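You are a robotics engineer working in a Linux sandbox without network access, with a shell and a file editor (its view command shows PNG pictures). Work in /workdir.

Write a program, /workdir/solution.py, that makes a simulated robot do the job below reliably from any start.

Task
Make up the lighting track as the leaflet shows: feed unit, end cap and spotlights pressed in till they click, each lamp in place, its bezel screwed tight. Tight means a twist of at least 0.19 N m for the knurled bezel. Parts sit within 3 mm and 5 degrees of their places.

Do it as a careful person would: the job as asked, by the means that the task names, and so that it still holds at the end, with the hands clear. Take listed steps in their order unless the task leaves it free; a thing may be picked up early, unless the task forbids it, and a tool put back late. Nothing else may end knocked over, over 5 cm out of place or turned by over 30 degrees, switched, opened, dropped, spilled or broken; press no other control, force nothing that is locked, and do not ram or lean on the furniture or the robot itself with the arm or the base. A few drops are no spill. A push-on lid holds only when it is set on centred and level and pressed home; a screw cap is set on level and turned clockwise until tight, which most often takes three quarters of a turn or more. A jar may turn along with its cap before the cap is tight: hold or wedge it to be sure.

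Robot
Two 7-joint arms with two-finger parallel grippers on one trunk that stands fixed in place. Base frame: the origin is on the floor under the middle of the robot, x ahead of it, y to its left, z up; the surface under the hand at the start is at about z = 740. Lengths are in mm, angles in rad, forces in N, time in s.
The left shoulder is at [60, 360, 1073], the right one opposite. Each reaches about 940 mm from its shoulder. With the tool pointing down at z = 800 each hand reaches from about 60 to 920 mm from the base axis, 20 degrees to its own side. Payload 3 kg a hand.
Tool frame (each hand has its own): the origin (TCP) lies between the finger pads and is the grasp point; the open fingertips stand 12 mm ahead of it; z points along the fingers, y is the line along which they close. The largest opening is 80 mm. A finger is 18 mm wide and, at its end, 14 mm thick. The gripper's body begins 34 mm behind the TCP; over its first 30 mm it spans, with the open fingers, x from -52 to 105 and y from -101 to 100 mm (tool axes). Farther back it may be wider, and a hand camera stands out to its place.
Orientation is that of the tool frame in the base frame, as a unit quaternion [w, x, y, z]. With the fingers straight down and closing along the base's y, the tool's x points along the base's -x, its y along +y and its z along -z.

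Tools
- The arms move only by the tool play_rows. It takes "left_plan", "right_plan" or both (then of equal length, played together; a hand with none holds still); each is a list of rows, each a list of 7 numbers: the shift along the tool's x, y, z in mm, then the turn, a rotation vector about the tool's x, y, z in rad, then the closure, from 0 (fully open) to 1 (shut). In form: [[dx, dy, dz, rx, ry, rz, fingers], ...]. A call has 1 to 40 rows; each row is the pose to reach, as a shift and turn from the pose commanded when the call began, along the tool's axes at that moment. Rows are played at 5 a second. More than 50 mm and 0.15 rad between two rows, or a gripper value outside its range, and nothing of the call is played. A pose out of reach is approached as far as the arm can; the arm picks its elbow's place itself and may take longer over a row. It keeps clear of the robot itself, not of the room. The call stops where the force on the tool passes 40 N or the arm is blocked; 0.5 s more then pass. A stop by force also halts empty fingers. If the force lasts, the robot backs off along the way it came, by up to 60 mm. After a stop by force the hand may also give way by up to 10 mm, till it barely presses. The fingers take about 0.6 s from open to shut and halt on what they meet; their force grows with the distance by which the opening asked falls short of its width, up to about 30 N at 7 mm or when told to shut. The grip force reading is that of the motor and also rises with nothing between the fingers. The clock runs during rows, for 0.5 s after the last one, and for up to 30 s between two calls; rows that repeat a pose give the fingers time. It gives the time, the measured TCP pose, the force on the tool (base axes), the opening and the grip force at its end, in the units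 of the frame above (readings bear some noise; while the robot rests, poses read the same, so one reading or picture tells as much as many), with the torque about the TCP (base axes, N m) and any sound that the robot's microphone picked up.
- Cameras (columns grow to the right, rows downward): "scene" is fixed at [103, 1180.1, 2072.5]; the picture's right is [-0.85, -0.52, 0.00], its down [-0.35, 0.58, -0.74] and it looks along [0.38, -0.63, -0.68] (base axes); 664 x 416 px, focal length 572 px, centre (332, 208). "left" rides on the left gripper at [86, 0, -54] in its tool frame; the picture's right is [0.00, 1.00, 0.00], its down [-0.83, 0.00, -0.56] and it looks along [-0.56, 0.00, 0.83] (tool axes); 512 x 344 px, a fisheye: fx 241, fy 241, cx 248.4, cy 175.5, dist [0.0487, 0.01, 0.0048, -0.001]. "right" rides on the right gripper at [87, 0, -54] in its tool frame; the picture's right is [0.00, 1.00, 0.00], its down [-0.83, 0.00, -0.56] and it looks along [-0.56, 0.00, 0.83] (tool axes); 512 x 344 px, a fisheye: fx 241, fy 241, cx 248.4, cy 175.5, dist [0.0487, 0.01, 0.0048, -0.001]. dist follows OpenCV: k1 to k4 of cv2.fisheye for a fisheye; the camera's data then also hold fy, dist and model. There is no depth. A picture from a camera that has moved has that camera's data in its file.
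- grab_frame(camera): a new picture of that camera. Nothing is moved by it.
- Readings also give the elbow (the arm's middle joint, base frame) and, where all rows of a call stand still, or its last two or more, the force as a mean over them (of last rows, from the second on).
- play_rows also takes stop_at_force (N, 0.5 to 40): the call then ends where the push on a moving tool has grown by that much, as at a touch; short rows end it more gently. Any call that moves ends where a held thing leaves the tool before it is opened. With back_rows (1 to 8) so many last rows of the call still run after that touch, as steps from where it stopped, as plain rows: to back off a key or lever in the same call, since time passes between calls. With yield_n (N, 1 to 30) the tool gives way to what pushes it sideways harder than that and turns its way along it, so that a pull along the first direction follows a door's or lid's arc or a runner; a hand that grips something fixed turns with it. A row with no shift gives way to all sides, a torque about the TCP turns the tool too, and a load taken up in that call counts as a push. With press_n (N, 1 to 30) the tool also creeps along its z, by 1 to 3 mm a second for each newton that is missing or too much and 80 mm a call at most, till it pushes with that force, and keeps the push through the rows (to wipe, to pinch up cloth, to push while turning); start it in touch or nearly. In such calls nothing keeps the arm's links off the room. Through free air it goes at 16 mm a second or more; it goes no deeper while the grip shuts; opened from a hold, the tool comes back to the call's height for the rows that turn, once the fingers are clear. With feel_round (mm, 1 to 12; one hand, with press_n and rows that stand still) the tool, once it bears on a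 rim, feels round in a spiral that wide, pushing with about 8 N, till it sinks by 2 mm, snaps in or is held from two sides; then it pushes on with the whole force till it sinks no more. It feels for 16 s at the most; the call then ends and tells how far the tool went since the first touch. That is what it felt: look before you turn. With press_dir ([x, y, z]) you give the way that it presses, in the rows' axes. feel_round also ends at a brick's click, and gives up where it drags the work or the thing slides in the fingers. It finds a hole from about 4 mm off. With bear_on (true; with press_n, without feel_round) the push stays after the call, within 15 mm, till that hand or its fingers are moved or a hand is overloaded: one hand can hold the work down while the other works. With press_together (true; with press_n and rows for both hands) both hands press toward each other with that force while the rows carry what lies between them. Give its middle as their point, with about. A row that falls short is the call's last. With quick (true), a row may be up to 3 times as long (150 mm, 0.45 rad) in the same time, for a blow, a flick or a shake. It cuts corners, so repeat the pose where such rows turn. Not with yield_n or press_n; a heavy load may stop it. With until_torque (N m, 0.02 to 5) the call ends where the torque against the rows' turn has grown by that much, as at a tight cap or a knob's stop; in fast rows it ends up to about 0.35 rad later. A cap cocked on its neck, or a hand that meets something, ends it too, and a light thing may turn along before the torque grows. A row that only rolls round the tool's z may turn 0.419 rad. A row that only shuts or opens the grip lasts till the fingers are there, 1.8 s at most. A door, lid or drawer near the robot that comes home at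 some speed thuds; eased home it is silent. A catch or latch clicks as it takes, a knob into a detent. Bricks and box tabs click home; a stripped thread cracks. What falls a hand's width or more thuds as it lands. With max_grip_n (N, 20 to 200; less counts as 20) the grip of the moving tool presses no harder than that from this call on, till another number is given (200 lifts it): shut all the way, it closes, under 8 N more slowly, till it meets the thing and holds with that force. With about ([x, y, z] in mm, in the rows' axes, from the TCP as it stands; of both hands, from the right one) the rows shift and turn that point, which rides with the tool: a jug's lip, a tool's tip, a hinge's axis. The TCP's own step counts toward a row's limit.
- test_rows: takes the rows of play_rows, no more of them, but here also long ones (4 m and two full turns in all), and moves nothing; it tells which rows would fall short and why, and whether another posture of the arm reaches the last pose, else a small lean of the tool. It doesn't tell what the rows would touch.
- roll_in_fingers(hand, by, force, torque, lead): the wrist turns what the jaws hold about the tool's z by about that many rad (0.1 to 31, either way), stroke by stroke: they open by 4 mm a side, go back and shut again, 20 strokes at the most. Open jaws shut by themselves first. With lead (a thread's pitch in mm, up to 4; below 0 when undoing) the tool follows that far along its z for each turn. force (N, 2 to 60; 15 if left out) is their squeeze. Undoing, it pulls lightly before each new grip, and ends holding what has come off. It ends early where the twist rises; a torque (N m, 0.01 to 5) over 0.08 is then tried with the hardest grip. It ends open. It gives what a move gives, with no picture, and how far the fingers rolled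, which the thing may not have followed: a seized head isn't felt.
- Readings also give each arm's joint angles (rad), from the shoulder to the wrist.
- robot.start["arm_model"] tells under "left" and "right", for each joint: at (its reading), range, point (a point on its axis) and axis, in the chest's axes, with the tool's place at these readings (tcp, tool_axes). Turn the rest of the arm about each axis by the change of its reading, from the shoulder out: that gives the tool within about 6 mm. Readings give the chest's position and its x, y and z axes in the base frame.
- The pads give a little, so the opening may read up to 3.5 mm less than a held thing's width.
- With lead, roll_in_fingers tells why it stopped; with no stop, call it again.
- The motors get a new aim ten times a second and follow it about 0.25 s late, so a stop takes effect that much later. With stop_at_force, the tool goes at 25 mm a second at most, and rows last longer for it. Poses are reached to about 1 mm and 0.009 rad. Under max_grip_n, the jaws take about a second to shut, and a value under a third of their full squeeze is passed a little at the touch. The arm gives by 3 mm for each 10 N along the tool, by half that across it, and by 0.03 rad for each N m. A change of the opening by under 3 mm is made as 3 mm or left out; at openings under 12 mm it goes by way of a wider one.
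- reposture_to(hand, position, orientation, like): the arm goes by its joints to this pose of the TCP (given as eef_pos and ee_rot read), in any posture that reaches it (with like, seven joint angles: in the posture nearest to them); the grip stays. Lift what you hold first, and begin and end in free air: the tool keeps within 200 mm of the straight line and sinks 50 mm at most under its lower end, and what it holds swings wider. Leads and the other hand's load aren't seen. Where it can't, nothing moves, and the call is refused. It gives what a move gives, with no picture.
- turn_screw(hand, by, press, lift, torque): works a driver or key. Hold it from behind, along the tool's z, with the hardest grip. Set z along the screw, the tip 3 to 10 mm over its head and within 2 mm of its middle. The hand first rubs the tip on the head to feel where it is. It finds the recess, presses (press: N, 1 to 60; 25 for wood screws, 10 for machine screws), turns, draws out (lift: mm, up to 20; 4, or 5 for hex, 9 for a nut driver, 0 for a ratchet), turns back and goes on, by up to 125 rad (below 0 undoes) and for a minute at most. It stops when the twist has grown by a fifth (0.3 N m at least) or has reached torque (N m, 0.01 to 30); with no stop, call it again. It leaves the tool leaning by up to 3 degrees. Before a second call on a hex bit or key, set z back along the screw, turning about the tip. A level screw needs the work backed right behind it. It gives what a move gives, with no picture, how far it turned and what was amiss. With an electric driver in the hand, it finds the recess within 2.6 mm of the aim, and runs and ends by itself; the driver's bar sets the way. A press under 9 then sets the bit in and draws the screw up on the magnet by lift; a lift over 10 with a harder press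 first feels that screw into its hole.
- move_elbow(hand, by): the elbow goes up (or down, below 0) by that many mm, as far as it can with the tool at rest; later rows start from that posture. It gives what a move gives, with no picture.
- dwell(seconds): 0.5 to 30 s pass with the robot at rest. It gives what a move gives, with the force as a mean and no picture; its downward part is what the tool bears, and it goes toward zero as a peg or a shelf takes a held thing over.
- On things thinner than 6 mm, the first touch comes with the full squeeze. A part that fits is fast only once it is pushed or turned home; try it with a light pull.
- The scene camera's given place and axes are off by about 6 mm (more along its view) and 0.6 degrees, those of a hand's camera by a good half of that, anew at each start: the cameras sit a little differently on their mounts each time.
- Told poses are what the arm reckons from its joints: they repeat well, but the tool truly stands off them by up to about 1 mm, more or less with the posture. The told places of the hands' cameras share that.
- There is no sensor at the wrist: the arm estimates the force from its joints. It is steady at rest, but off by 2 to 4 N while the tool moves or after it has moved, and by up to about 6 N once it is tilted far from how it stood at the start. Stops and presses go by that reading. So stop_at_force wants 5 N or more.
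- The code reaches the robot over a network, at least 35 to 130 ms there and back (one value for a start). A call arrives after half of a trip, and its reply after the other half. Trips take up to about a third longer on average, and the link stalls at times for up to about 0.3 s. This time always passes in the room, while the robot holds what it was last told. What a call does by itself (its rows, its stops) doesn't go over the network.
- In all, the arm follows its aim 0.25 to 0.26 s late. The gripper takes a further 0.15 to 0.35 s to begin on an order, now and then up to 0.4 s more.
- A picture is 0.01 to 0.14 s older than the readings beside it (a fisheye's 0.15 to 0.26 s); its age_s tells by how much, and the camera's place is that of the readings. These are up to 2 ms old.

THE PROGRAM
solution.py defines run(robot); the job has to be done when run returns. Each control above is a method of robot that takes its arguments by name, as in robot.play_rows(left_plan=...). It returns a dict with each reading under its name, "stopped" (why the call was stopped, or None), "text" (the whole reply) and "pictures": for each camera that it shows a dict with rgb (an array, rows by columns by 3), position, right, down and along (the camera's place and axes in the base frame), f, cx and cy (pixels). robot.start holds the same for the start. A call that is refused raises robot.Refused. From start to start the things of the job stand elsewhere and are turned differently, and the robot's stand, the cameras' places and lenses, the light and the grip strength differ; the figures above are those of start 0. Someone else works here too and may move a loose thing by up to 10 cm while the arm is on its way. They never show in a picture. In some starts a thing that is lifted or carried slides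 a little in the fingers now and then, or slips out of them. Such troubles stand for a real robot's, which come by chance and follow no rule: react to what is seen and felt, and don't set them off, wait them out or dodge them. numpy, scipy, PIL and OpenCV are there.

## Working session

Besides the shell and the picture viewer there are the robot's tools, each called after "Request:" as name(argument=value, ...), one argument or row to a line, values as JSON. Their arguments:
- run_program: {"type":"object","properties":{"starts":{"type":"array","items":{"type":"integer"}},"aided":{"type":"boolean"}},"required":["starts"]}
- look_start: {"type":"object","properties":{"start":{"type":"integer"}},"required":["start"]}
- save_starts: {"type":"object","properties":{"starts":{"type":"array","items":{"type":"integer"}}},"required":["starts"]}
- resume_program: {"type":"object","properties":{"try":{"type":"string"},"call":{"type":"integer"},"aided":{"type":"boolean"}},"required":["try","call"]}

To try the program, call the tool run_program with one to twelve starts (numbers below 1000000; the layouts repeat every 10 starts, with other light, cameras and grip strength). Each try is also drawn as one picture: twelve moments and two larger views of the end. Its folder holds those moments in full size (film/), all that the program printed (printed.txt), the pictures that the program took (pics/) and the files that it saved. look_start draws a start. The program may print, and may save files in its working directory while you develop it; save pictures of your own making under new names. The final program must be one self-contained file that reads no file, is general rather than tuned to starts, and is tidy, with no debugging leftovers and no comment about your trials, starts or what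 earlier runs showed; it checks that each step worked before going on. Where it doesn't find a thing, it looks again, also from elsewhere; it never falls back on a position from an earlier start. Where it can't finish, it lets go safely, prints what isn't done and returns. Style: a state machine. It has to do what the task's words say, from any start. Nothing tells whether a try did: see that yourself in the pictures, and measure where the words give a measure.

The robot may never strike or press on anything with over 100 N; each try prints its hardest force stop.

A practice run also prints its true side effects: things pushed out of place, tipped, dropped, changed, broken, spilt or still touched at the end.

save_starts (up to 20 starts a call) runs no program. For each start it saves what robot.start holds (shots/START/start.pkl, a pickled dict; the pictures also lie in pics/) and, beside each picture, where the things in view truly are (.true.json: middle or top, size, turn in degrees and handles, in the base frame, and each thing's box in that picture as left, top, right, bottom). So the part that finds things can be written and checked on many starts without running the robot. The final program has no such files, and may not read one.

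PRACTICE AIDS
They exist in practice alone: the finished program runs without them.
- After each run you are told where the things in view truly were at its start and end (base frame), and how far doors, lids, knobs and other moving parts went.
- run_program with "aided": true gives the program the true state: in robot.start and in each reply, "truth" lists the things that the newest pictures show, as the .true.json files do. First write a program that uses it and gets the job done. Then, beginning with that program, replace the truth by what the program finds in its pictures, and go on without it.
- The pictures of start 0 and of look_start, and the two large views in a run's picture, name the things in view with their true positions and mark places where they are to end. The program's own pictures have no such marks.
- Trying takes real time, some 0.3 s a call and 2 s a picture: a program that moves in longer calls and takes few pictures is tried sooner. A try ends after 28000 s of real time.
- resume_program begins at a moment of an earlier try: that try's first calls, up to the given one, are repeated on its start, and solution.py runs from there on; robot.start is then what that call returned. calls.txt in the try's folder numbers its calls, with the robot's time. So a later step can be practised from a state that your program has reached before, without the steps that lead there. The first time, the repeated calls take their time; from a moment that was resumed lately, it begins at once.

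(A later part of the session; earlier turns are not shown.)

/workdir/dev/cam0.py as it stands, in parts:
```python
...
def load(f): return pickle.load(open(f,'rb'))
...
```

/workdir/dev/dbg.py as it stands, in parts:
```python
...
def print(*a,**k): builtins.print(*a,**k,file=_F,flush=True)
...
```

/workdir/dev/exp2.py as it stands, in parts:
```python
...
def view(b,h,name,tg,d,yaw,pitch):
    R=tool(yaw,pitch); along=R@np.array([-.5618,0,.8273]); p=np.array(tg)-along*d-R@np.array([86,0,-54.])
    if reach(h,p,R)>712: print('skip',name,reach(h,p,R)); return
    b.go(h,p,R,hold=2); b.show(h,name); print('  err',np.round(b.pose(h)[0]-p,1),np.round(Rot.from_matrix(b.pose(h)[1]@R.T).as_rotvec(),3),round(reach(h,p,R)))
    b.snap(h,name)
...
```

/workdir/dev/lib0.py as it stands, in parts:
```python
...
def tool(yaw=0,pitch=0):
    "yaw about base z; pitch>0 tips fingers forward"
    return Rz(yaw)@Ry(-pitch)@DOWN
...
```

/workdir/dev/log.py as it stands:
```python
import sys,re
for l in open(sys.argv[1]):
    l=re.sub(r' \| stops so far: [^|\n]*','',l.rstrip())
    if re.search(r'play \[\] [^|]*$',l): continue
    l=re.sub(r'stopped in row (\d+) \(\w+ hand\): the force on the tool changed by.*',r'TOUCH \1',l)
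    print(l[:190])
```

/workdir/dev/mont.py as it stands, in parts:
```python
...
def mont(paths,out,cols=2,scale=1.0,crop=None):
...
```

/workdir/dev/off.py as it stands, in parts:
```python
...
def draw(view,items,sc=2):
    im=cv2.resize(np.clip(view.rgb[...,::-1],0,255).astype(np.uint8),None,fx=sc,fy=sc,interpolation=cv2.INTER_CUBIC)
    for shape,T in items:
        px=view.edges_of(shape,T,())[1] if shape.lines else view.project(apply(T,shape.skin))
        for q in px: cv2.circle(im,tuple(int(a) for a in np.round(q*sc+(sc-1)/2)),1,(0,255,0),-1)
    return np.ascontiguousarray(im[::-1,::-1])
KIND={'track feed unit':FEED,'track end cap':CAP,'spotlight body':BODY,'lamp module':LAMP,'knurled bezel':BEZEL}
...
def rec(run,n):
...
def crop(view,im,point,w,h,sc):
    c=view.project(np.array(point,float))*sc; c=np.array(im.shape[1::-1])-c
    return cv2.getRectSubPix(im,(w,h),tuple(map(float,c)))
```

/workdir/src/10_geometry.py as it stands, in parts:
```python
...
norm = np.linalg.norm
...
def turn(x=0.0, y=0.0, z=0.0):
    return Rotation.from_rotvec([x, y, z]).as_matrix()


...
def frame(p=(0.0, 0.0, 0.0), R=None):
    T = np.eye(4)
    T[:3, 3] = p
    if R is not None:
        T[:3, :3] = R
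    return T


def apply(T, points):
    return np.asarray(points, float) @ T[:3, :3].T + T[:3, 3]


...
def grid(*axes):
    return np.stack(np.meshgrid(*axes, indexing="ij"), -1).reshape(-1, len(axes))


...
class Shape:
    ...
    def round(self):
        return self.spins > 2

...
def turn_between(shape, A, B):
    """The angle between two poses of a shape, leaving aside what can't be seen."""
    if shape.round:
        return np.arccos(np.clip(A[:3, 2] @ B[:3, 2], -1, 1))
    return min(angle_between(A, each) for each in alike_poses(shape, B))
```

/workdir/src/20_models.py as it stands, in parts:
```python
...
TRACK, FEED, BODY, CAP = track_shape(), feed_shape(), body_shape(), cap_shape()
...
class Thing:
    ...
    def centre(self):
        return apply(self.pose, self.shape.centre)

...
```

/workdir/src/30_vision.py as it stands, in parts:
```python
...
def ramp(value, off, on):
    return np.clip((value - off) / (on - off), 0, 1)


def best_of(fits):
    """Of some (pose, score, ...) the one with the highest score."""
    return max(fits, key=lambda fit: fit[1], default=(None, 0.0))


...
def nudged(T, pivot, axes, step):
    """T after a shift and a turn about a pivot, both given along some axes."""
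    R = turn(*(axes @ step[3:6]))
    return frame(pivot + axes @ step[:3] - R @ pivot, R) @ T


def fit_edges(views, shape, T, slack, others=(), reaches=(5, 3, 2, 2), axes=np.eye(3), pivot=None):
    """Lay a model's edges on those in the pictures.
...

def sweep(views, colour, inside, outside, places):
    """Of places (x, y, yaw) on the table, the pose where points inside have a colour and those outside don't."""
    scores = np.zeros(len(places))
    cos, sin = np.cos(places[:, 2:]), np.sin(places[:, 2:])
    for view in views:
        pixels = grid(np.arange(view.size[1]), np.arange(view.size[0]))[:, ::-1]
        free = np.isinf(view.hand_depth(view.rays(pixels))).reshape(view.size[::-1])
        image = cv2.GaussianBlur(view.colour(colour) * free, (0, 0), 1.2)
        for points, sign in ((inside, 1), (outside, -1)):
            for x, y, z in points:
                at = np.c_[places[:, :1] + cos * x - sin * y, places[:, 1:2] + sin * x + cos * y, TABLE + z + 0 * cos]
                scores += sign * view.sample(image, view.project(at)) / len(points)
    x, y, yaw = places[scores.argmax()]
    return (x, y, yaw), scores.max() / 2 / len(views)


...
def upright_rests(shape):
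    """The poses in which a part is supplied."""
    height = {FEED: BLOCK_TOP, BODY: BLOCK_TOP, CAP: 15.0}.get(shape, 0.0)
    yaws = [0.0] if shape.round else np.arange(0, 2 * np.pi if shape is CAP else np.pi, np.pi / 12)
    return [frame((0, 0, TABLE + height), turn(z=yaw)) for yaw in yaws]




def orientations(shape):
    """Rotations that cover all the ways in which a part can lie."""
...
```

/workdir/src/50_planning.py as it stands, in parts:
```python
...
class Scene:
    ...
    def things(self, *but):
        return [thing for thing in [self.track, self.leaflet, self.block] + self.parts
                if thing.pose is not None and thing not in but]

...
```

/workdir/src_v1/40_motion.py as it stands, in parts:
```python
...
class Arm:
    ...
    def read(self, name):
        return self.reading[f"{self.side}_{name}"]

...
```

```bash
cd /workdir; ls runs/014_start27 | head -20; python3 dev/log.py runs/014_start27/printed.txt | cut -c1-170 | head -130
```

```text
calls.pkl
calls.txt
film
film.png
pics
printed.txt
solution.py
v000.pkl
v001.pkl
v002.pkl
v003.pkl
v004.pkl
v005.pkl
v006.pkl
v007.pkl
v008.pkl
v009.pkl
v010.pkl
v011.pkl
v012.pkl
  survey #0
    fit calibrate v5 q0.68 d[  0.4  -0.3 -12.9] rot[-0.3 -0.2 -0.1] at[718.6 153.6 720.6] mount[  5.4 -10.3  13.9][-0.1 -0.1 -0.1]
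    fit calibrate v5 q0.92 d[ 0.9 -3.6  6.9] rot[-0.1 -0.  -0.2] at[724.1 150.3 740.5] mount[-1.2 -0.1 -2.8][-0.1  0.2  0.1]
    fit calibrate v5 q0.92 d[-4.  -3.6  7. ] rot[-0.1 -0.  -0.2] at[724.1 150.3 740.5] mount[-1.1 -0.1 -2.8][-0.1  0.2  0.1]
    fit calibrate v9 q0.96 d[ 5.5  0.1 -0.8] rot[-0.  -0.   0.4] at[724.6 150.5 739.7] mount[-2.8  3.4 -5.3][-0.2 -0.1 -0.3]
    fit calibrate v9 q0.96 d[ 0.6  0.1 -0.8] rot[-0.  -0.   0.4] at[724.6 150.5 739.7] mount[-2.8  3.4 -5.3][-0.2 -0.1 -0.3]
    fit calibrate v9 q0.72 d[ -0.    4.  -18.2] rot[-0.1 -0.1  0.4] at[729.  154.3 722.2] mount[ 2.2 -7.4  7.3][ 0.  -0.1 -0.3]
APPROACH feed unit #30 t92.2 left seat at[816.7 436.7 761.8] c0.74 z42 w19.0 tilt0.08 roll0.4
    judge feed unit v13 q0.87 d[ 5.9 -2.9 -0.6] err[ 0.6  0.8 -0.8] yaw-0.4 tilt0.0/0
  grip #32
    #34 l play [8.0] z804.8 F[-0.5, -1.4, 3.7] Mz-0.12 w35.1 g0.0
    width 18.9 force 34.6 hold[ 4.5  0.1 43.7]
  carry #35
  insert #36
    fit held_pose v14 q0.73 d[-0.1  1.   0.3] rot[ 0.3 -0.4  0.4] err[ 0.1  1.  -0.4] yaw-0.5 tilt0.5/0
    fit insert v14 q0.93 d[ 0.4  0.  -0. ] rot[-0.  0. -0.] at[725.  150.5 739.7]
    #39 l play [6.0] z820.4 F[0.5, 0.3, 1.6] Mz-0.2 w18.9 g33.9 | TOUCH 13
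    #40 l play [6.0] z820.5 F[0.6, -0.1, 2.0] Mz-0.05 w18.9 g34.5 | TOUCH 4
  press #40
    #41 l play [26.0] z819.3 F[-1.3, -0.4, 1.8] Mz-0.06 w18.7 g33.8 | heard: snap | TOUCH 10
  check #42
    fit check v15 q0.86 d[ 0.7  0.8 -0.5] rot[-0.1 -0.2  0.4] err[ 0.3  1.4 -1.1] yaw-0.5 tilt0.3/0
APPROACH end cap #44 t120.2 left seat at[816.3  15.  754.9] c1.19 z14 w30.6 tilt0.24 roll0.2
    judge end cap v16 q0.90 d[ 6.6 -5.7 -0.5] err[-1.   0.4 -0.8] yaw0.3 tilt0.0/0
APPROACH end cap #46 t124.3 left seat at[822.9   9.3 754.4] c1.68 z14 w30.6 tilt0.31 roll-2.9
    judge end cap v17 q0.92 d[ 0.7 -0.1 -0.1] err[-0.3  0.3 -0.9] yaw-0.1 tilt0.0/0
  grip #49
    #51 l play [8.0] z768.3 F[0.9, -1.5, -0.1] Mz0.04 w46.6 g0.1
    width 30.2 force 33.9 hold[-4.9 -4.  13.2]
  carry #52
  insert #53
    fit held_pose v18 q0.87 d[-0.3  0.5 -1. ] rot[-0.2  0.4  0.2] err[-1.   0.8 -2. ] yaw0.8 tilt0.3/0
    fit insert v18 q0.90 d[ 0.1  0.3 -0.2] rot[0. 0. 0.] at[724.7 150.7 739.5]
    #58 l play [6.0] z789.6 F[-0.7, -0.8, 3.7] Mz0.15 w30.2 g34.7
  press #58
    #59 l play [26.0] z788.4 F[-6.3, 4.0, 4.1] Mz0.09 w30.2 g33.8 | heard: snap | TOUCH 12
  check #60
    fit check v19 q0.98 d[-0.   0.2 -0.9] rot[-0.1 -0.2 -0.1] err[ 0.1  0.9 -0.2] yaw0.1 tilt0.3/0
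APPROACH white spotlight #62 t156.2 left seat at[842.4 528.  761.8] c0.41 z81 w52.0 tilt0.08 roll-0.1
    judge white spotlight v20 q0.89 d[ 4.9 -2.1 -0.5] err[-0.8  0.9 -0.7] yaw-0.3 tilt0.0/0
  grip #65
    #67 l play [8.0] z842.5 F[-0.8, 0.1, 0.3] Mz0.07 w68.2 g0.1
    width 51.7 force 33.7 hold[ 5.9 -0.4 81.1]
  carry #68
  insert #69
    fit held_pose v21 q0.76 d[ 1.   0.5 -1. ] rot[-0.6  0.8  1. ] err[ 1.   0.7 -1.7] yaw1.1 tilt1.2/1
    fit insert v21 q0.92 d[-0.3 -0.   0. ] rot[ 0.  0. -0.] at[724.3 150.4 739.7]
    #72 l play [6.0] z858.2 F[-1.5, -1.1, -0.8] Mz0.08 w51.7 g34.2 | TOUCH 13
    #73 l play [6.0] z858.2 F[-0.4, -1.6, -1.0] Mz0.03 w51.7 g33.9 | TOUCH 3
  press #73
    #74 l play [26.0] z856.2 F[-4.6, 0.1, -0.5] Mz0.06 w51.7 g34.0 | heard: snap | TOUCH 12
  check #75
    fit check v22 q0.87 d[ 0.6 -0.7 -0.1] rot[-0.  -0.4 -0.2] err[-0.4 -0.1 -0.3] yaw-0.1 tilt0.4/0
APPROACH gold spotlight #77 t211.6 left seat at[906.4 410.2 760.9] c1.20 z81 w52.0 tilt0.31 roll0.2
    judge gold spotlight v23 q0.88 d[-0.3  0.6 -0.2] err[ 1.1  0.8 -1.3] yaw1.5 tilt0.0/0
  grip #79
    #81 l play [8.0] z841.6 F[0.8, -1.2, 0.3] Mz0.14 w67.6 g0.0
    width 51.9 force 34.0 hold[24.7  0.2 77. ]
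  carry #82
  insert #83
    fit held_pose v24 q0.85 d[-0.2  0.4  1. ] rot[-0.4  0.5 -1.9] err[ 0.6  1.  -0.5] yaw-0.4 tilt0.7/0
    fit insert v24 q0.95 d[-0.2 -0.2 -0.2] rot[-0. -0.  0.] at[724.4 150.3 739.5]
    #88 l play [6.0] z857.1 F[1.0, -1.5, 0.1] Mz0.01 w51.9 g34.4 | TOUCH 12
    #89 l play [6.0] z857.2 F[1.3, -1.8, -0.3] Mz-0.06 w51.9 g33.8 | TOUCH 4
  press #89
    #90 l play [26.0] z855.6 F[4.3, -0.7, -1.2] Mz0.02 w51.9 g33.8 | heard: snap | TOUCH 11
  check #91
    fit check v25 q0.93 d[ 1.2  0.1 -0.7] rot[-0.1 -0.3  0.4] err[ 0.6  0.7 -1. ] yaw-0.4 tilt0.4/0
APPROACH black spotlight #93 t245.3 left seat at[931.5 504.8 761. ] c3.08 z85 w52.0 tilt0.63 roll-0.6
    judge black spotlight v26 q0.81 d[ 0.5 -2.3 -0.3] err[ 0.9 -0.5 -1.3] yaw-0.1 tilt0.0/0
  grip #95
    #97 l play [8.0] z845.8 F[1.6, -0.4, 0.4] Mz0.12 w67.8 g0.0
    width 51.2 force 34.1 hold[45.7  0.1 72.1]
  carry #98
  insert #99
    fit held_pose v27 q0.88 d[0.5 0.4 1. ] rot[-0.1 -1.3 -0. ] err[ 0.1  0.6 -0.3] yaw0.3 tilt1.1/0
    fit insert v27 q0.97 d[ 0.2 -0.7 -0. ] rot[0. 0. 0.] at[724.8 149.8 739.7]
    #102 l play [6.0] z861.5 F[1.2, -0.3, 0.8] Mz0.1 w51.2 g34.1 | TOUCH 13
    #103 l play [6.0] z861.5 F[1.2, 0.3, 1.4] Mz0.09 w51.2 g34.0 | TOUCH 4
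  press #103
    #104 l play [26.0] z860.0 F[1.4, 0.1, 0.5] Mz0.11 w51.2 g34.2 | heard: snap | TOUCH 13
  check #105
    fit check v28 q0.84 d[1.5 0.3 0.2] rot[-0.  -0.5  0.3] err[ 0.7  0.3 -0.2] yaw0.4 tilt0.6/0
APPROACH orange lamp #107 t274.9 left seat at[ 605.7 -138.8  739.9] c0.02 z26 w38.0 tilt0.00 roll-0.0
    judge orange lamp v29 q0.93 d[ 0.9  1.6 -0.2] err[-0.5  0.9 -0.5] tilt0.0/0
    judge pink lamp v29 q0.61 d[  2.3 -11.6   0. ] err[-0.3  0.5 -0.4] tilt0.0/0
    find pink lamp v29 True [ 600.7 -280.2  740. ] err[-0.3  0.8 -0.2] tilt0.0/0
  grip #109
    #111 l play [8.0] z765.7 F[-0.9, -1.7, 0.8] Mz-0.01 w54.4 g0.0
    width 37.0 force 34.3 hold[ 0.9 -0.  26.1]
  carry #112
  insert #113
    fit held_pose v30 q0.90 d[ 1.5  0.5 -0. ] rot[-0.  -0.2  0. ] err[-0.3  0.7 -0.3] tilt0.9/1
    fit insert v30 q0.91 d[-0.5  0.2 -0.3] rot[0.  0.  0.1] err[ 0.1  0.5 -0.5] yaw0.6 tilt0.6/0
    #116 l play [6.0] z893.6 F[0.6, -2.3, -0.3] Mz0.13 w37.0 g33.8
  check #117
    fit check v31 q0.98 d[-0.6 -0.2  0.4] rot[ 0.   0.1 -0. ] err[ 0.   0.5 -0.3] tilt0.5/0
APPROACH green lamp #119 t300.4 right seat at[ 680.7 -121.5  739.4] c0.03 z26 w38.0 tilt0.00 roll-0.1
    judge green lamp v32 q0.92 d[0.4 0.4 0. ] err[ 0.1  0.8 -0.8] tilt0.0/0
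  grip #122
    #124 r play [8.0] z765.4 F[-0.6, 0.7, -0.6] Mz0.2 w54.0 g0.0
    width 37.0 force 34.0 hold[-0.8 -0.1 26.1]
  carry #125
  insert #126
    fit held_pose v33 q0.86 d[ 0.1  1.4 -0.1] rot[-0.5  0.9 -0. ] err[ 0.6  1.9 -1.2] tilt0.3/1
    fit insert v33 q0.87 d[-0.7  0.7  0.2] rot[ 0.   0.  -0.9] err[-0.1  1.4 -0.8] yaw-1.3 tilt0.4/0
    #129 r play [6.0] z893.3 F[0.8, 1.6, -1.3] Mz0.07 w37.0 g34.1
  check #130
    fit check v34 q0.96 d[-0.6 -0.4  0.3] rot[0.1 0.1 0. ] err[-1.1  1.2 -0.7] tilt0.3/0
APPROACH pink lamp #132 t327.1 right [ 620. -140.] at[ 600.7 -280.2  740. ] c1.61 z26 w38.0 tilt0.00 roll-0.0
    judge pink lamp v35 q0.94 d[-0.1  0.3  0.4] err[-0.4  1.   0.2] tilt0.0/0
  grip #134
    #136 r play [8.0] z766.6 F[-0.1, -0.5, -0.1] Mz-0.08 w54.0 g0.0
    width 36.8 force 33.8 hold[ 0.  -0.1 26.1]
  carry #137
  set_down #138
    fit held_pose v36 q0.86 d[ 1.   1.4 -1.1] rot[-0.4  0.9  0. ] err[ 1.2  1.4 -0.7] tilt0.8/0
    #140 r play [6.0] z766.7 F[-2.2, -0.2, 0.9] Mz0.08 w36.8 g33.9 | TOUCH 25
    #141 r play [6.0] z766.7 F[-1.4, -0.8, 0.3] Mz0.07 w36.8 g34.0 | TOUCH 3
APPROACH pink lamp #143 t350.5 left seat at[ 619.8 -140.2  740. ] c0.02 z26 w38.0 tilt0.00 roll-0.1
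    judge pink lamp v37 q0.94 d[-1.5 -1.1 -0.4] err[-0.7  0.7 -0.6] tilt0.1/0
  grip #146
    #148 l play [8.0] z765.6 F[-0.8, -0.4, 1.0] Mz0.09 w54.0 g0.1
    width 37.0 force 33.1 hold[ 0.4  0.  26. ]
  carry #149
  insert #150
    fit held_pose v38 q0.86 d[0.7 0.6 0.1] rot[-0.  -0.1  0. ] err[-0.4  0.9 -0.9] tilt0.5/0
    fit insert v38 q0.90 d[-0.2  0.5 -0.1] rot[-0.   0.   0.2] err[-0.6  0.5 -0.4] yaw0.1 tilt0.4/0
    #153 l play [6.0] z893.9 F[-0.2, -0.1, 0.1] Mz0.03 w37.0 g33.6
  check #154
```

```bash
cd /workdir; python3 - <<'E'
import re
p='src/30_vision.py'; s=open(p).read()
s=s.replace('''def sweep(views, colour''','''def fit_held(view, shape, T):
    """The (pose, score) of a part between the pads that was gripped at T and may have slid or swung since."""
    axes, pivot = view.tool[:3, :3], view.tool[:3, 3]
    slack = (2.5, 0.7, 2.5, 0.01, 0.04, 0 if shape.round else 0.05)

    def fit(start, reaches):
        pose, support, _ = fit_edges([view], shape, start, slack, (), reaches, axes, pivot)
        moved = norm(apply(pose, shape.centre) - apply(T, shape.centre)) + 25 * turn_between(shape, pose, T)
        return pose, support - 0.06 * ramp(moved, 3, 8) - 0.001 * moved

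    slides = np.vstack([grid([-8, -4, 0, 4, 8], [0], [-4, 0, 4, 8, 12], [0], np.arange(-2, 3) * 0.15, [0]),
                        grid([-3, 0, 3], [0], [0, 4], [0], [0], [] if shape.round else [-0.5, -0.25, 0.25, 0.5])])
    rough = sorted((fit(nudged(T, pivot, axes, slide), (6, 4)) for slide in slides), key=lambda each: -each[1])
    return best_of([fit(T, (6, 4, 3, 2, 2))] + [fit(pose, (4, 3, 2, 2)) for pose, _ in rough[:10]])


def sweep(views, colour''')
s=s.replace("for yaw in yaws]\n\n\n\n\n","for yaw in yaws]\n\n\n")
open(p,'w').write(s)
E
cat > dev/t17.py <<'E'
exec(open('/workdir/dev/off.py').read())
rng=np.random.default_rng(1)
for run in sys.argv[1:]:
  for f in sorted(glob.glob(f'/workdir/runs/{run}/v*.pkl')):
    r=pickle.load(open(f,'rb'))
    if r['hold'] is None or r['state'] not in('insert','set_down'): continue
    v,r,S=rec(f.split('/')[-2],int(f[-7:-4])); p=r['P']; tool=v.tool; T0=tool@r['hold']
    A,q0,_=fit_edges([v],p.shape,T0,(2.5,.7,2.5,.01,.04,0 if p.shape.round else .05),(),(6,4,3,2,2),tool[:3,:3],tool[:3,3])
    t=min((t for t in r['truth'] if KIND.get(t['name']) is p.shape),key=lambda t:norm(apply(A,p.shape.centre)-t['centre']))
    def err(T): return f"{norm((apply(T,p.shape.centre)-t['centre'])[:2]):.1f}/{np.degrees(np.arccos(min(1,T[2,2])))-t['tilt']:.0f}"
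    t0=time.time(); B,q=fit_held(v,p.shape,T0); out=f"{f[-11:-9]} {f[-7:-4]} {p.name:16s} q{q0:.2f} {err(A)} | q{q:.2f} {err(B)} [{time.time()-t0:.0f}]"
    for k in range(2):
        d=np.r_[rng.uniform(-6,6),0,-rng.uniform(0,10),0,rng.uniform(-.25,.25),0]
        B,q=fit_held(v,p.shape,nudged(T0,tool[:3,3],tool[:3,:3],d)); out+=f" | q{q:.2f} {err(B)}"
    print(out,flush=True)
E
export OMP_NUM_THREADS=1 OPENBLAS_NUM_THREADS=1; (timeout 560 python3 dev/t17.py 013_start22 014_start26 014_start20 > /tmp/a.txt 2>&1 &) ; timeout 560 python3 dev/t17.py 014_start27 014_start28 '015_*' > /tmp/b.txt 2>&1; sleep 20; cat /tmp/a.txt /tmp/b.txt
```

```text
22 014 feed unit        q0.76 0.8/2 | q0.75 0.8/2 [1] | q0.67 0.8/2 | q0.68 0.7/2
22 017 end cap          q0.72 0.2/4 | q0.76 0.7/4 [1] | q0.74 0.7/4 | q0.70 0.6/4
22 020 white spotlight  q0.70 0.7/0 | q0.76 0.3/0 [1] | q0.69 0.3/0 | q0.75 0.3/0
22 023 gold spotlight   q0.80 1.7/0 | q0.82 2.2/0 [1] | q0.79 0.7/0 | q0.74 0.7/0
22 026 black spotlight  q0.89 0.8/1 | q0.90 0.7/1 [1] | q0.84 0.7/1 | q0.83 0.7/1
22 028 black spotlight  q0.72 0.3/0 | q0.77 0.6/0 [1] | q0.78 0.6/0 | q0.71 0.6/0
22 030 black spotlight  q0.74 1.0/-1 | q0.84 1.0/-0 [1] | q0.79 1.0/-0 | q0.78 1.0/-0
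22 033 orange lamp      q0.92 0.8/1 | q0.93 0.8/1 [1] | q0.86 0.8/1 | q0.86 0.8/1
22 036 green lamp       q0.92 0.9/-0 | q0.92 0.9/-0 [1] | q0.83 0.9/-0 | q0.83 0.9/0
22 039 pink lamp        q0.92 0.3/1 | q0.91 0.3/1 [1] | q0.86 0.2/1 | q0.85 0.2/1
22 041 pink lamp        q0.84 0.7/0 | q0.85 0.8/0 [1] | q0.86 0.9/0 | q0.78 0.8/0
22 044 gold bezel       q0.81 0.5/0 | q0.81 0.5/0 [1] | q0.74 0.5/0 | q0.77 0.5/0
22 047 black bezel      q0.80 0.9/0 | q0.80 0.9/0 [1] | q0.73 0.9/0 | q0.73 0.9/0
22 049 black bezel      q0.74 0.9/0 | q0.76 1.2/1 [1] | q0.73 2.9/4 | q0.72 2.9/4
22 050 black bezel      q0.78 0.4/0 | q0.80 0.4/0 [1] | q0.72 0.4/0 | q0.74 0.4/0
22 053 white bezel      q0.71 0.6/1 | q0.73 0.8/1 [1] | q0.70 0.5/1 | q0.69 2.3/5
22 055 white bezel      q0.75 0.4/0 | q0.77 0.4/1 [1] | q0.75 2.4/5 | q0.72 2.1/5
26 036 end cap          q0.72 0.6/1 | q0.79 1.3/2 [1] | q0.73 1.4/2 | q0.73 1.4/2
26 039 gold bezel       q0.91 0.4/0 | q0.92 0.5/0 [1] | q0.85 0.4/0 | q0.86 0.5/0
26 057 gold spotlight   q0.89 0.8/1 | q0.90 0.6/1 [1] | q0.89 0.8/1 | q0.84 0.7/1
26 088 green lamp       q0.91 1.2/-1 | q0.91 1.2/-1 [1] | q0.84 1.2/-1 | q0.87 1.2/-1
26 091 gold bezel       q0.73 0.8/1 | q0.79 1.2/2 [1] | q0.75 1.2/2 | q0.77 1.1/2
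20 014 feed unit        q0.32 0.7/1 | q0.76 1.1/3 [1] | q0.39 4.1/8 | q0.42 4.8/25
20 015 feed unit        q0.36 0.5/1 | q0.74 0.9/2 [1] | q0.59 1.7/32 | q0.56 0.9/14
20 016 feed unit        q0.41 0.9/1 | q0.78 1.0/2 [1] | q0.76 1.2/3 | q0.71 1.6/5
20 017 feed unit        q0.32 0.5/2 | q0.73 0.5/3 [1] | q0.73 0.5/3 | q0.70 0.6/2
20 018 feed unit        q0.31 1.0/1 | q0.76 0.6/3 [1] | q0.68 4.2/6 | q0.37 9.1/26
20 019 feed unit        q0.30 1.1/2 | q0.74 1.3/3 [1] | q0.72 1.2/3 | q0.66 0.7/3
27 014 feed unit        q0.74 1.1/1 | q0.77 1.7/0 [1] | q0.71 1.3/1 | q0.72 1.0/1
27 018 end cap          q0.87 1.3/0 | q0.88 1.4/1 [1] | q0.82 1.4/1 | q0.81 1.4/1
27 021 white spotlight  q0.77 0.1/-1 | q0.81 1.0/-0 [1] | q0.74 1.1/-0 | q0.79 1.1/-0
27 024 gold spotlight   q0.87 0.8/0 | q0.89 0.8/0 [1] | q0.86 0.8/0 | q0.82 0.8/0
27 027 black spotlight  q0.92 0.8/1 | q0.92 0.7/1 [1] | q0.86 0.7/1 | q0.85 0.7/1
27 030 orange lamp      q0.89 0.8/-0 | q0.90 1.2/-0 [1] | q0.88 0.8/0 | q0.82 0.8/-0
27 033 green lamp       q0.84 2.0/-1 | q0.95 1.5/0 [1] | q0.89 1.5/0 | q0.88 1.5/0
27 036 pink lamp        q0.85 1.8/1 | q0.91 1.2/1 [1] | q0.84 1.2/1 | q0.85 1.2/1
27 038 pink lamp        q0.87 1.0/1 | q0.87 1.1/1 [1] | q0.80 1.0/1 | q0.80 1.0/1
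27 041 gold bezel       q0.82 1.7/1 | q0.84 1.7/1 [1] | q0.77 1.6/1 | q0.76 1.7/1
27 044 black bezel      q0.80 1.4/0 | q0.84 1.4/0 [1] | q0.85 1.3/0 | q0.77 1.4/0
27 046 black bezel      q0.82 1.2/2 | q0.82 1.2/2 [1] | q0.74 1.2/2 | q0.76 1.2/2
27 049 white bezel      q0.68 1.2/0 | q0.73 1.5/0 [1] | q0.66 1.4/0 | q0.65 1.4/0
27 051 white bezel      q0.70 2.1/-1 | q0.81 1.8/1 [1] | q0.74 1.8/1 | q0.74 1.8/1
28 025 end cap          q0.66 0.9/1 | q0.70 1.4/1 [1] | q0.62 1.4/1 | q0.64 3.5/15
28 028 white spotlight  q0.67 1.6/0 | q0.69 1.4/0 [1] | q0.69 1.2/0 | q0.61 1.3/0
28 031 gold spotlight   q0.80 2.0/0 | q0.80 2.0/0 [1] | q0.72 2.2/0 | q0.75 2.0/0
28 034 black spotlight  q0.71 1.0/0 | q0.73 1.1/1 [1] | q0.65 0.4/0 | q0.66 0.4/0
28 037 green lamp       q0.86 1.9/-0 | q0.87 1.9/-0 [1] | q0.80 1.9/-0 | q0.81 1.9/-0
28 041 pink lamp        q0.91 1.0/1 | q0.90 1.0/1 [1] | q0.88 1.1/1 | q0.84 1.0/1
28 043 pink lamp        q0.85 0.9/-0 | q0.85 0.8/-0 [1] | q0.78 0.8/-0 | q0.79 0.7/-0
28 046 orange lamp      q0.91 2.7/2 | q0.90 2.8/2 [1] | q0.84 2.8/2 | q0.88 2.9/2
28 048 orange lamp      q0.91 1.2/0 | q0.91 1.2/0 [1] | q0.84 1.3/0 | q0.84 1.2/0
28 051 gold bezel       q0.84 0.5/1 | q0.86 0.5/1 [1] | q0.79 0.4/1 | q0.80 0.5/1
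28 056 white bezel      q0.74 0.9/0 | q0.75 1.0/1 [1] | q0.68 1.0/1 | q0.68 1.0/1
28 058 white bezel      q0.71 0.4/0 | q0.72 2.4/5 [1] | q0.69 2.4/5 | q0.70 2.4/5
28 064 black bezel      q0.87 1.3/-0 | q0.87 1.3/-0 [1] | q0.80 1.3/-0 | q0.80 1.3/0
28 066 black bezel      q0.78 1.7/-0 | q0.79 1.8/-0 [1] | q0.71 1.7/-0 | q0.72 1.8/-0
31 014 feed unit        q0.69 1.1/0 | q0.74 1.4/1 [1] | q0.67 0.9/1 | q0.69 0.8/1
31 017 end cap          q0.91 2.9/1 | q0.94 3.1/1 [1] | q0.90 15.1/23 | q0.89 15.1/23
31 020 white spotlight  q0.69 1.3/0 | q0.70 1.3/0 [1] | q0.62 1.4/0 | q0.66 1.5/0
31 023 gold spotlight   q0.72 1.9/1 | q0.79 2.1/0 [1] | q0.70 2.1/0 | q0.71 2.1/0
31 026 black spotlight  q0.79 1.5/-0 | q0.79 1.5/-0 [1] | q0.71 1.5/-0 | q0.78 1.5/-0
37 014 feed unit        q0.76 1.1/0 | q0.77 1.0/0 [1] | q0.74 1.0/0 | q0.70 1.1/0
37 017 end cap          q0.73 1.5/0 | q0.79 1.9/3 [1] | q0.71 1.8/3 | q0.86 7.1/27
37 018 end cap          q0.77 2.0/1 | q0.83 1.9/3 [0] | q0.76 1.9/3 | q0.79 1.4/4
37 019 end cap          q0.90 2.2/1 | q0.90 2.6/2 [0] | q0.84 2.5/1 | q0.83 2.5/2
37 020 end cap          q0.78 1.9/1 | q0.92 6.6/26 [0] | q0.92 6.7/26 | q0.92 6.6/26
37 022 end cap          q0.73 1.8/1 | q0.84 6.7/26 [1] | q0.85 6.7/26 | q0.69 1.6/5
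37 025 white spotlight  q0.77 2.4/-1 | q0.81 1.5/-1 [1] | q0.74 1.5/-1 | q0.73 1.5/-1
37 028 gold spotlight   q0.95 0.9/0 | q0.95 1.2/0 [1] | q0.87 1.2/1 | q0.89 0.9/0
37 031 black spotlight  q0.88 1.6/1 | q0.89 1.6/1 [1] | q0.83 1.7/1 | q0.82 1.6/1
40 014 feed unit        q0.73 0.8/1 | q0.75 0.7/2 [1] | q0.68 0.7/2 | q0.68 0.8/1
40 017 end cap          q0.80 1.9/1 | q0.82 3.4/1 [1] | q0.77 2.1/1 | q0.78 3.2/1
40 020 gold bezel       q0.89 1.2/0 | q0.90 1.2/0 [0] | q0.88 2.8/18 | q0.84 1.1/4
40 022 white spotlight  q0.74 1.6/-0 | q0.78 1.7/-1 [1] | q0.69 1.6/-1 | q0.70 1.6/-0
40 025 gold spotlight   q0.85 1.8/0 | q0.90 1.6/1 [1] | q0.85 1.5/0 | q0.83 1.5/0
40 028 black spotlight  q0.81 0.4/1 | q0.82 0.5/1 [1] | q0.77 1.0/3 | q0.77 0.5/1
41 014 feed unit        q0.72 0.4/-0 | q0.78 0.1/0 [1] | q0.71 0.3/0 | q0.72 1.0/0
41 015 feed unit        q0.50 1.0/3 | q0.74 1.6/2 [1] | q0.73 1.5/3 | q0.72 1.7/3
41 016 feed unit        q0.45 1.5/2 | q0.69 1.5/1 [1] | q0.68 1.5/1 | q0.71 1.5/2
41 017 feed unit        q0.40 1.6/2 | q0.68 1.9/0 [1] | q0.41 2.3/4 | q0.71 1.8/-0
41 018 feed unit        q0.42 2.0/4 | q0.70 2.0/0 [1] | q0.73 1.9/1 | q0.73 2.0/1
41 019 feed unit        q0.41 3.1/3 | q0.71 1.1/0 [1] | q0.41 5.4/12 | q0.40 2.4/-2
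```

```bash
cd /workdir; cat > /tmp/q.py <<'E'
exec(open('/workdir/dev/off.py').read())
ims=[]
for run,n in (('015_start37',20),('015_start37',17),('015_start31',17),('015_start40',17),('014_start28',58)):
    v,r,S=rec(run,n); p=r['P']; tool=v.tool; T0=tool@r['hold']
    A,q0,_=fit_edges([v],p.shape,T0,(2.5,.7,2.5,.01,.04,0 if p.shape.round else .05),(),(6,4,3,2,2),tool[:3,:3],tool[:3,3])
    B,q=fit_held(v,p.shape,T0); print(r['hold'][:3,3],np.round(r['hold'][:3,:3],2).ravel())
    for T in (A,B): ims.append(crop(v,draw(v,[(p.shape,T)],2),apply(A,p.shape.centre),360,340,2))
mont(ims,'/workdir/v/a.png',4,1)
E
python3 /tmp/q.py
```

```text
[-5.86 -2.65 14.01] [ 0.02  0.95  0.32  1.   -0.02 -0.02 -0.01  0.32 -0.95]
[-4.59 -3.95 12.87] [-0.    0.95  0.31  1.    0.   -0.   -0.    0.31 -0.95]
[-6.54 -3.95 12.45] [-0.    0.89  0.45  1.    0.   -0.   -0.    0.45 -0.89]
[-3.93  0.03 14.61] [ 1.    0.01  0.    0.01 -1.   -0.    0.    0.   -1.  ]
[ 0.25 -0.   18.09] [-0.61  0.79  0.    0.79  0.61  0.   -0.    0.   -1.  ]
```

View /workdir/v/a.png

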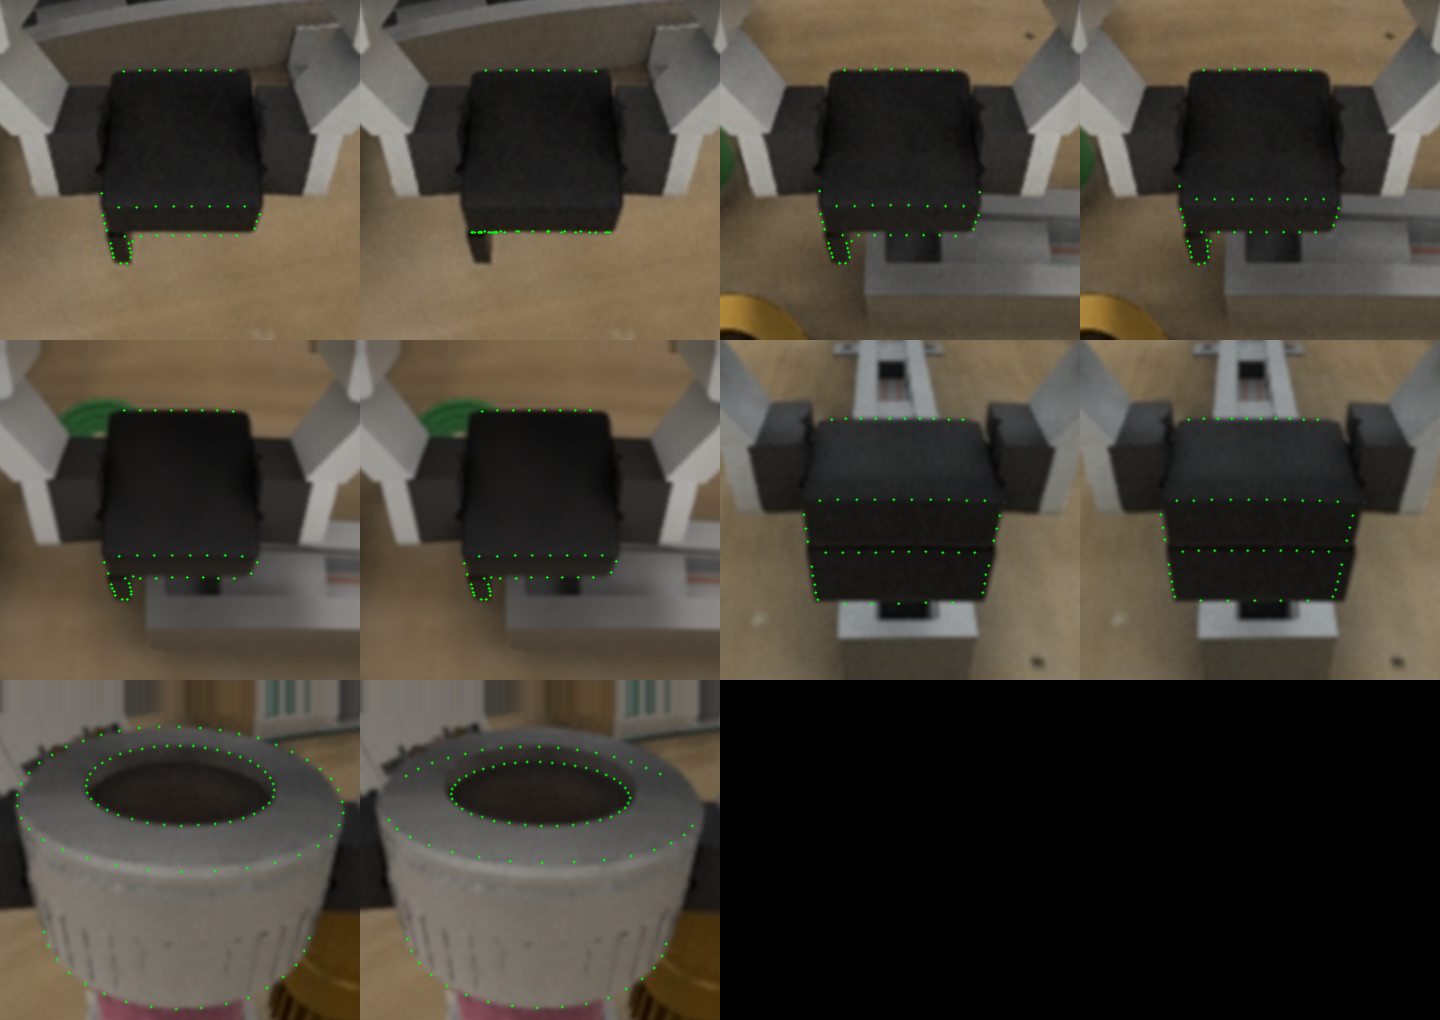

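```bash
cd /workdir; cat > dev/t18.py <<'E'
exec(open('/workdir/dev/off.py').read())
import collections
R=collections.defaultdict(list)
for run in ('013_*','014_*','015_*'):
  last=None
  for f in sorted(glob.glob(f'/workdir/runs/{run}/v*.pkl')):
    r=pickle.load(open(f,'rb'))
    if r['hold'] is None or r['state'] not in('insert',): continue
    if last==(f[:-9],r['part']): continue
    last=(f[:-9],r['part'])
    v,r,S=rec(f.split('/')[-2],int(f[-7:-4])); p=r['P']; tool=v.tool; T0=tool@r['hold']; host=p.host
    A,q0,_=fit_edges([v],p.shape,T0,(2.5,.7,2.5,.01,.04,0 if p.shape.round else .05),(),(6,4,3,2,2),tool[:3,:3],tool[:3,3])
    if q0<.5: continue
    t=min((t for t in r['truth'] if KIND.get(t['name']) is p.shape),key=lambda t:norm(apply(A,p.shape.centre)-t['centre']))
    slack = (1.2, 1.2, 0.6, 0.002, 0.002, 0.003 if host.shape is TRACK else 0.02)
    H,qh,_=fit_edges([v],host.shape,host.pose,slack,S.things(host)+[replace(p,pose=A)],(4,3,2,2))
    if host.shape is TRACK: tr=frame((725,round(H[1,3]/50)*50,740),turn(z=-np.pi/2))@frame(p.place); ts=tr[:3,3]
    else: ts=np.array(min((t for t in r['truth'] if KIND.get(t['name']) is BODY),key=lambda t:norm(host.centre()-t['centre']))['centre'])
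    def rel(T,H): return (tool[:3,:3].T@np.r_[((apply(T,p.shape.centre)-(H@frame(p.place))[:3,3])-(t['centre']-ts))[:2],0])[:2]
    R[p.name.split()[-1]].append(np.r_[rel(T0,host.pose),rel(T0,H),rel(A,host.pose),rel(A,H)])
for k,a in R.items():
    a=np.array(a); print(k,len(a)); print(' mean',a.mean(0)); print(' std ',a.std(0)); print(' max ',np.abs(a).max(0))
print(np.array(R['cap']))
E
export OMP_NUM_THREADS=1 OPENBLAS_NUM_THREADS=1; python3 dev/t18.py
```

```text
unit 6
 mean [-0.69 -0.02 -0.62 -0.05 -1.27  0.03 -1.19  0.  ]
 std  [0.39 0.85 0.47 0.74 0.23 0.56 0.33 0.47]
 max  [1.22 1.2  1.22 1.22 1.52 1.   1.73 0.8 ]
cap 7
 mean [-0.49 -0.67 -0.57 -0.19 -0.99 -0.63 -1.08 -0.14]
 std  [0.6  0.88 0.24 0.84 0.78 1.06 0.57 0.34]
 max  [1.58 2.44 0.88 1.2  2.59 3.16 1.89 0.62]
spotlight 19
 mean [-0.91  0.06 -0.8   0.12 -1.08 -0.15 -0.97 -0.1 ]
 std  [0.74 0.65 0.56 0.58 0.69 0.61 0.61 0.51]
 max  [2.84 1.87 1.76 1.08 2.44 1.35 2.14 1.06]
lamp 10
 mean [ 0.24 -0.01  0.19  0.01 -0.41  0.18 -0.47  0.2 ]
 std  [0.67 0.67 0.51 0.82 0.5  0.57 0.35 0.23]
 max  [1.89 1.18 1.33 1.31 1.07 0.97 0.99 0.55]
bezel 10
 mean [ 0.47  0.07  0.45 -0.02  0.04  0.29  0.02  0.21]
 std  [0.82 0.74 0.49 0.71 0.82 0.67 0.5  0.32]
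 max  [2.16 1.27 1.49 1.47 1.52 1.08 1.09 0.93]
[[-0.56 -0.53 -0.63 -0.43 -0.44 -0.54 -0.51 -0.44]
 [-0.47 -0.79 -0.34 -0.9  -0.33 -0.36 -0.2  -0.47]
 [-0.61  0.21 -0.77  0.48 -0.89 -0.31 -1.04 -0.05]
 [ 0.5   0.5  -0.21  1.16 -0.1  -0.04 -0.81  0.62]
 [ 0.02 -0.81 -0.36 -1.2  -1.28  0.21 -1.65 -0.18]
 [-0.69 -0.85 -0.8  -0.94 -1.33 -0.19 -1.43 -0.27]
 [-1.58 -2.44 -0.88  0.49 -2.59 -3.16 -1.89 -0.23]]
```

```bash
cd /workdir; sed -e 's/R\[p.name.split()\[-1\]\].append(.*/R[p.name.split()[-1]].append(np.r_[tool[:3,:3].T@(apply(T0,p.shape.centre)-t["centre"]),tool[:3,:3].T@(apply(A,p.shape.centre)-t["centre"]),tool[:3,:3].T@((H@frame(p.place))[:3,3]-ts)*[1,1,host.shape is TRACK],np.degrees(turn_vector(tool[:3,:3].T@A[:3,:3]@T0[:3,:3].T@tool[:3,:3]))])/' dev/t18.py > /tmp/q.py; export OMP_NUM_THREADS=1 OPENBLAS_NUM_THREADS=1; python3 /tmp/q.py; python3 - <<'E'
import pickle
r=pickle.load(open('/workdir/runs/015_start37/v025.pkl','rb'))
for t in r['truth']: print(t)
E
```

```text
unit 6
 mean [-0.   -0.16  0.57 -0.58 -0.11  0.51  0.58 -0.11 -0.04  0.11 -0.72 -0.61]
 std  [0.66 0.35 0.57 0.51 0.43 0.56 0.6  0.53 0.42 0.21 0.54 1.75]
 max  [1.39 0.6  1.46 1.09 0.75 1.42 1.79 0.64 0.67 0.35 1.87 4.46]
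cap 7
 mean [-0.74 -0.15  0.64 -1.36 -0.1   0.83 -0.01  0.04 -0.05 -0.07  0.08 -0.53]
 std  [0.65 0.2  0.52 0.99 0.71 0.54 0.39 0.85 0.23 0.09 1.19 0.74]
 max  [2.09 0.38 1.47 3.3  1.1  1.64 0.76 1.27 0.43 0.18 2.86 1.91]
spotlight 19
 mean [-0.54 -0.18  0.9  -0.94 -0.39  0.08  0.1  -0.29  0.02  0.03 -0.11  0.23]
 std  [0.66 0.33 0.77 0.59 0.73 0.86 0.41 0.61 0.4  0.26 0.44 0.68]
 max  [1.97 0.76 2.14 1.92 1.79 1.85 0.81 1.1  0.84 0.62 1.01 1.84]
lamp 10
 mean [-0.04  0.15  0.64 -0.7   0.34  0.66 -0.48  0.18  0.    0.01 -0.    0.  ]
 std  [0.85 0.26 0.53 0.73 0.57 0.34 0.51 0.64 0.   0.05 0.36 0.  ]
 max  [1.75 0.58 1.29 1.73 1.4  1.19 1.11 1.37 0.   0.1  1.04 0.  ]
bezel 10
 mean [ 0.35  0.21  0.61 -0.08  0.44  0.34 -0.32  0.3   0.   -0.06  0.31 -0.  ]
 std  [0.88 0.34 0.69 0.98 0.5  0.6  0.47 0.51 0.   0.2  0.68 0.  ]
 max  [2.1  0.75 1.93 2.12 1.61 1.49 0.97 1.31 0.   0.44 1.44 0.  ]
[[-0.04 -0.14  0.9  -0.09 -0.15 -0.2   0.47  0.29 -0.01 -0.09  2.86 -0.21]
 [-0.71 -0.37 -0.05 -0.57  0.07  0.79 -0.37  0.54 -0.16  0.08 -0.9   0.74]
 [-0.95 -0.32  0.77 -1.55 -0.84  1.64  0.08 -0.8   0.21 -0.13 -0.37 -0.26]
 [-0.01  0.17  1.05 -0.6  -0.37  1.22  0.08 -0.99  0.24  0.04 -0.85 -1.91]
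 [-2.09  0.07  1.47 -3.3   1.1   0.63 -0.76  1.27 -0.26 -0.18  0.05 -0.87]
 [-0.82 -0.07  0.1  -1.86  0.59  1.15  0.07  0.86  0.07 -0.16  0.01 -0.45]
 [-0.54 -0.38  0.23 -1.54 -1.1   0.6   0.35 -0.87 -0.43 -0.06 -0.26 -0.76]]
{'name': 'lamp module', 'centre': [607.0, -138.0, 756.0], 'size': [38.0, 38.0, 32.0], 'yaw': -53.0, 'tilt': 0, 'foot_top_z': [740.0, 772.0]}
{'name': 'lamp module', 'centre': [601.0, -281.0, 756.0], 'size': [38.0, 38.0, 32.0], 'yaw': -68.0, 'tilt': 0, 'foot_top_z': [740.0, 772.0]}
{'name': 'lamp module', 'centre': [681.0, -122.0, 756.0], 'size': [38.0, 38.0, 32.0], 'yaw': -66.0, 'tilt': 0, 'foot_top_z': [740.0, 772.0]}
{'name': 'track feed unit', 'centre': [725.0, 305.0, 792.0], 'size': [74.0, 36.0, 64.0], 'yaw': -89.0, 'tilt': 0, 'foot_top_z': [760.0, 824.0]}
{'name': 'track end cap', 'centre': [725.0, -40.0, 774.0], 'size': [31.0, 36.0, 28.0], 'yaw': -90.0, 'tilt': 0, 'foot_top_z': [760.0, 788.0]}
{'name': 'spotlight body', 'centre': [931.0, 503.0, 806.0], 'size': [66.0, 52.0, 120.0], 'yaw': -105.0, 'tilt': 0, 'foot_top_z': [746.0, 866.0]}
{'name': 'knurled bezel', 'centre': [799.0, -312.0, 754.0], 'size': [56.0, 56.0, 29.0], 'yaw': -71.0, 'tilt': 0, 'foot_top_z': [740.0, 769.0]}
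{'name': 'spotlight body', 'centre': [725.0, 124.0, 855.0], 'size': [66.0, 52.0, 120.0], 'yaw': -90.0, 'tilt': 1, 'foot_top_z': [795.0, 915.0]}
{'name': 'knurled bezel', 'centre': [757.0, -213.0, 754.0], 'size': [56.0, 56.0, 29.0], 'yaw': -71.0, 'tilt': 0, 'foot_top_z': [740.0, 769.0]}
{'name': 'spotlight body', 'centre': [905.0, 410.0, 806.0], 'size': [66.0, 52.0, 120.0], 'yaw': -105.0, 'tilt': 0, 'foot_top_z': [746.0, 866.0]}
{'name': 'knurled bezel', 'centre': [767.0, -92.0, 754.0], 'size': [56.0, 56.0, 29.0], 'yaw': -78.0, 'tilt': 0, 'foot_top_z': [740.0, 769.0]}
{'name': 'leaflet', 'centre': [1025.0, 118.0, 873.0], 'size': [420.0, 193.0, 265.0], 'yaw': -83.0, 'tilt': 0, 'foot_top_z': [740.0, 1005.0]}
{'name': 'slotted block', 'centre': [876.0, 468.0, 751.0], 'size': [190.0, 144.0, 22.0], 'yaw': -105.0, 'tilt': 0, 'foot_top_z': [740.0, 762.0]}
```

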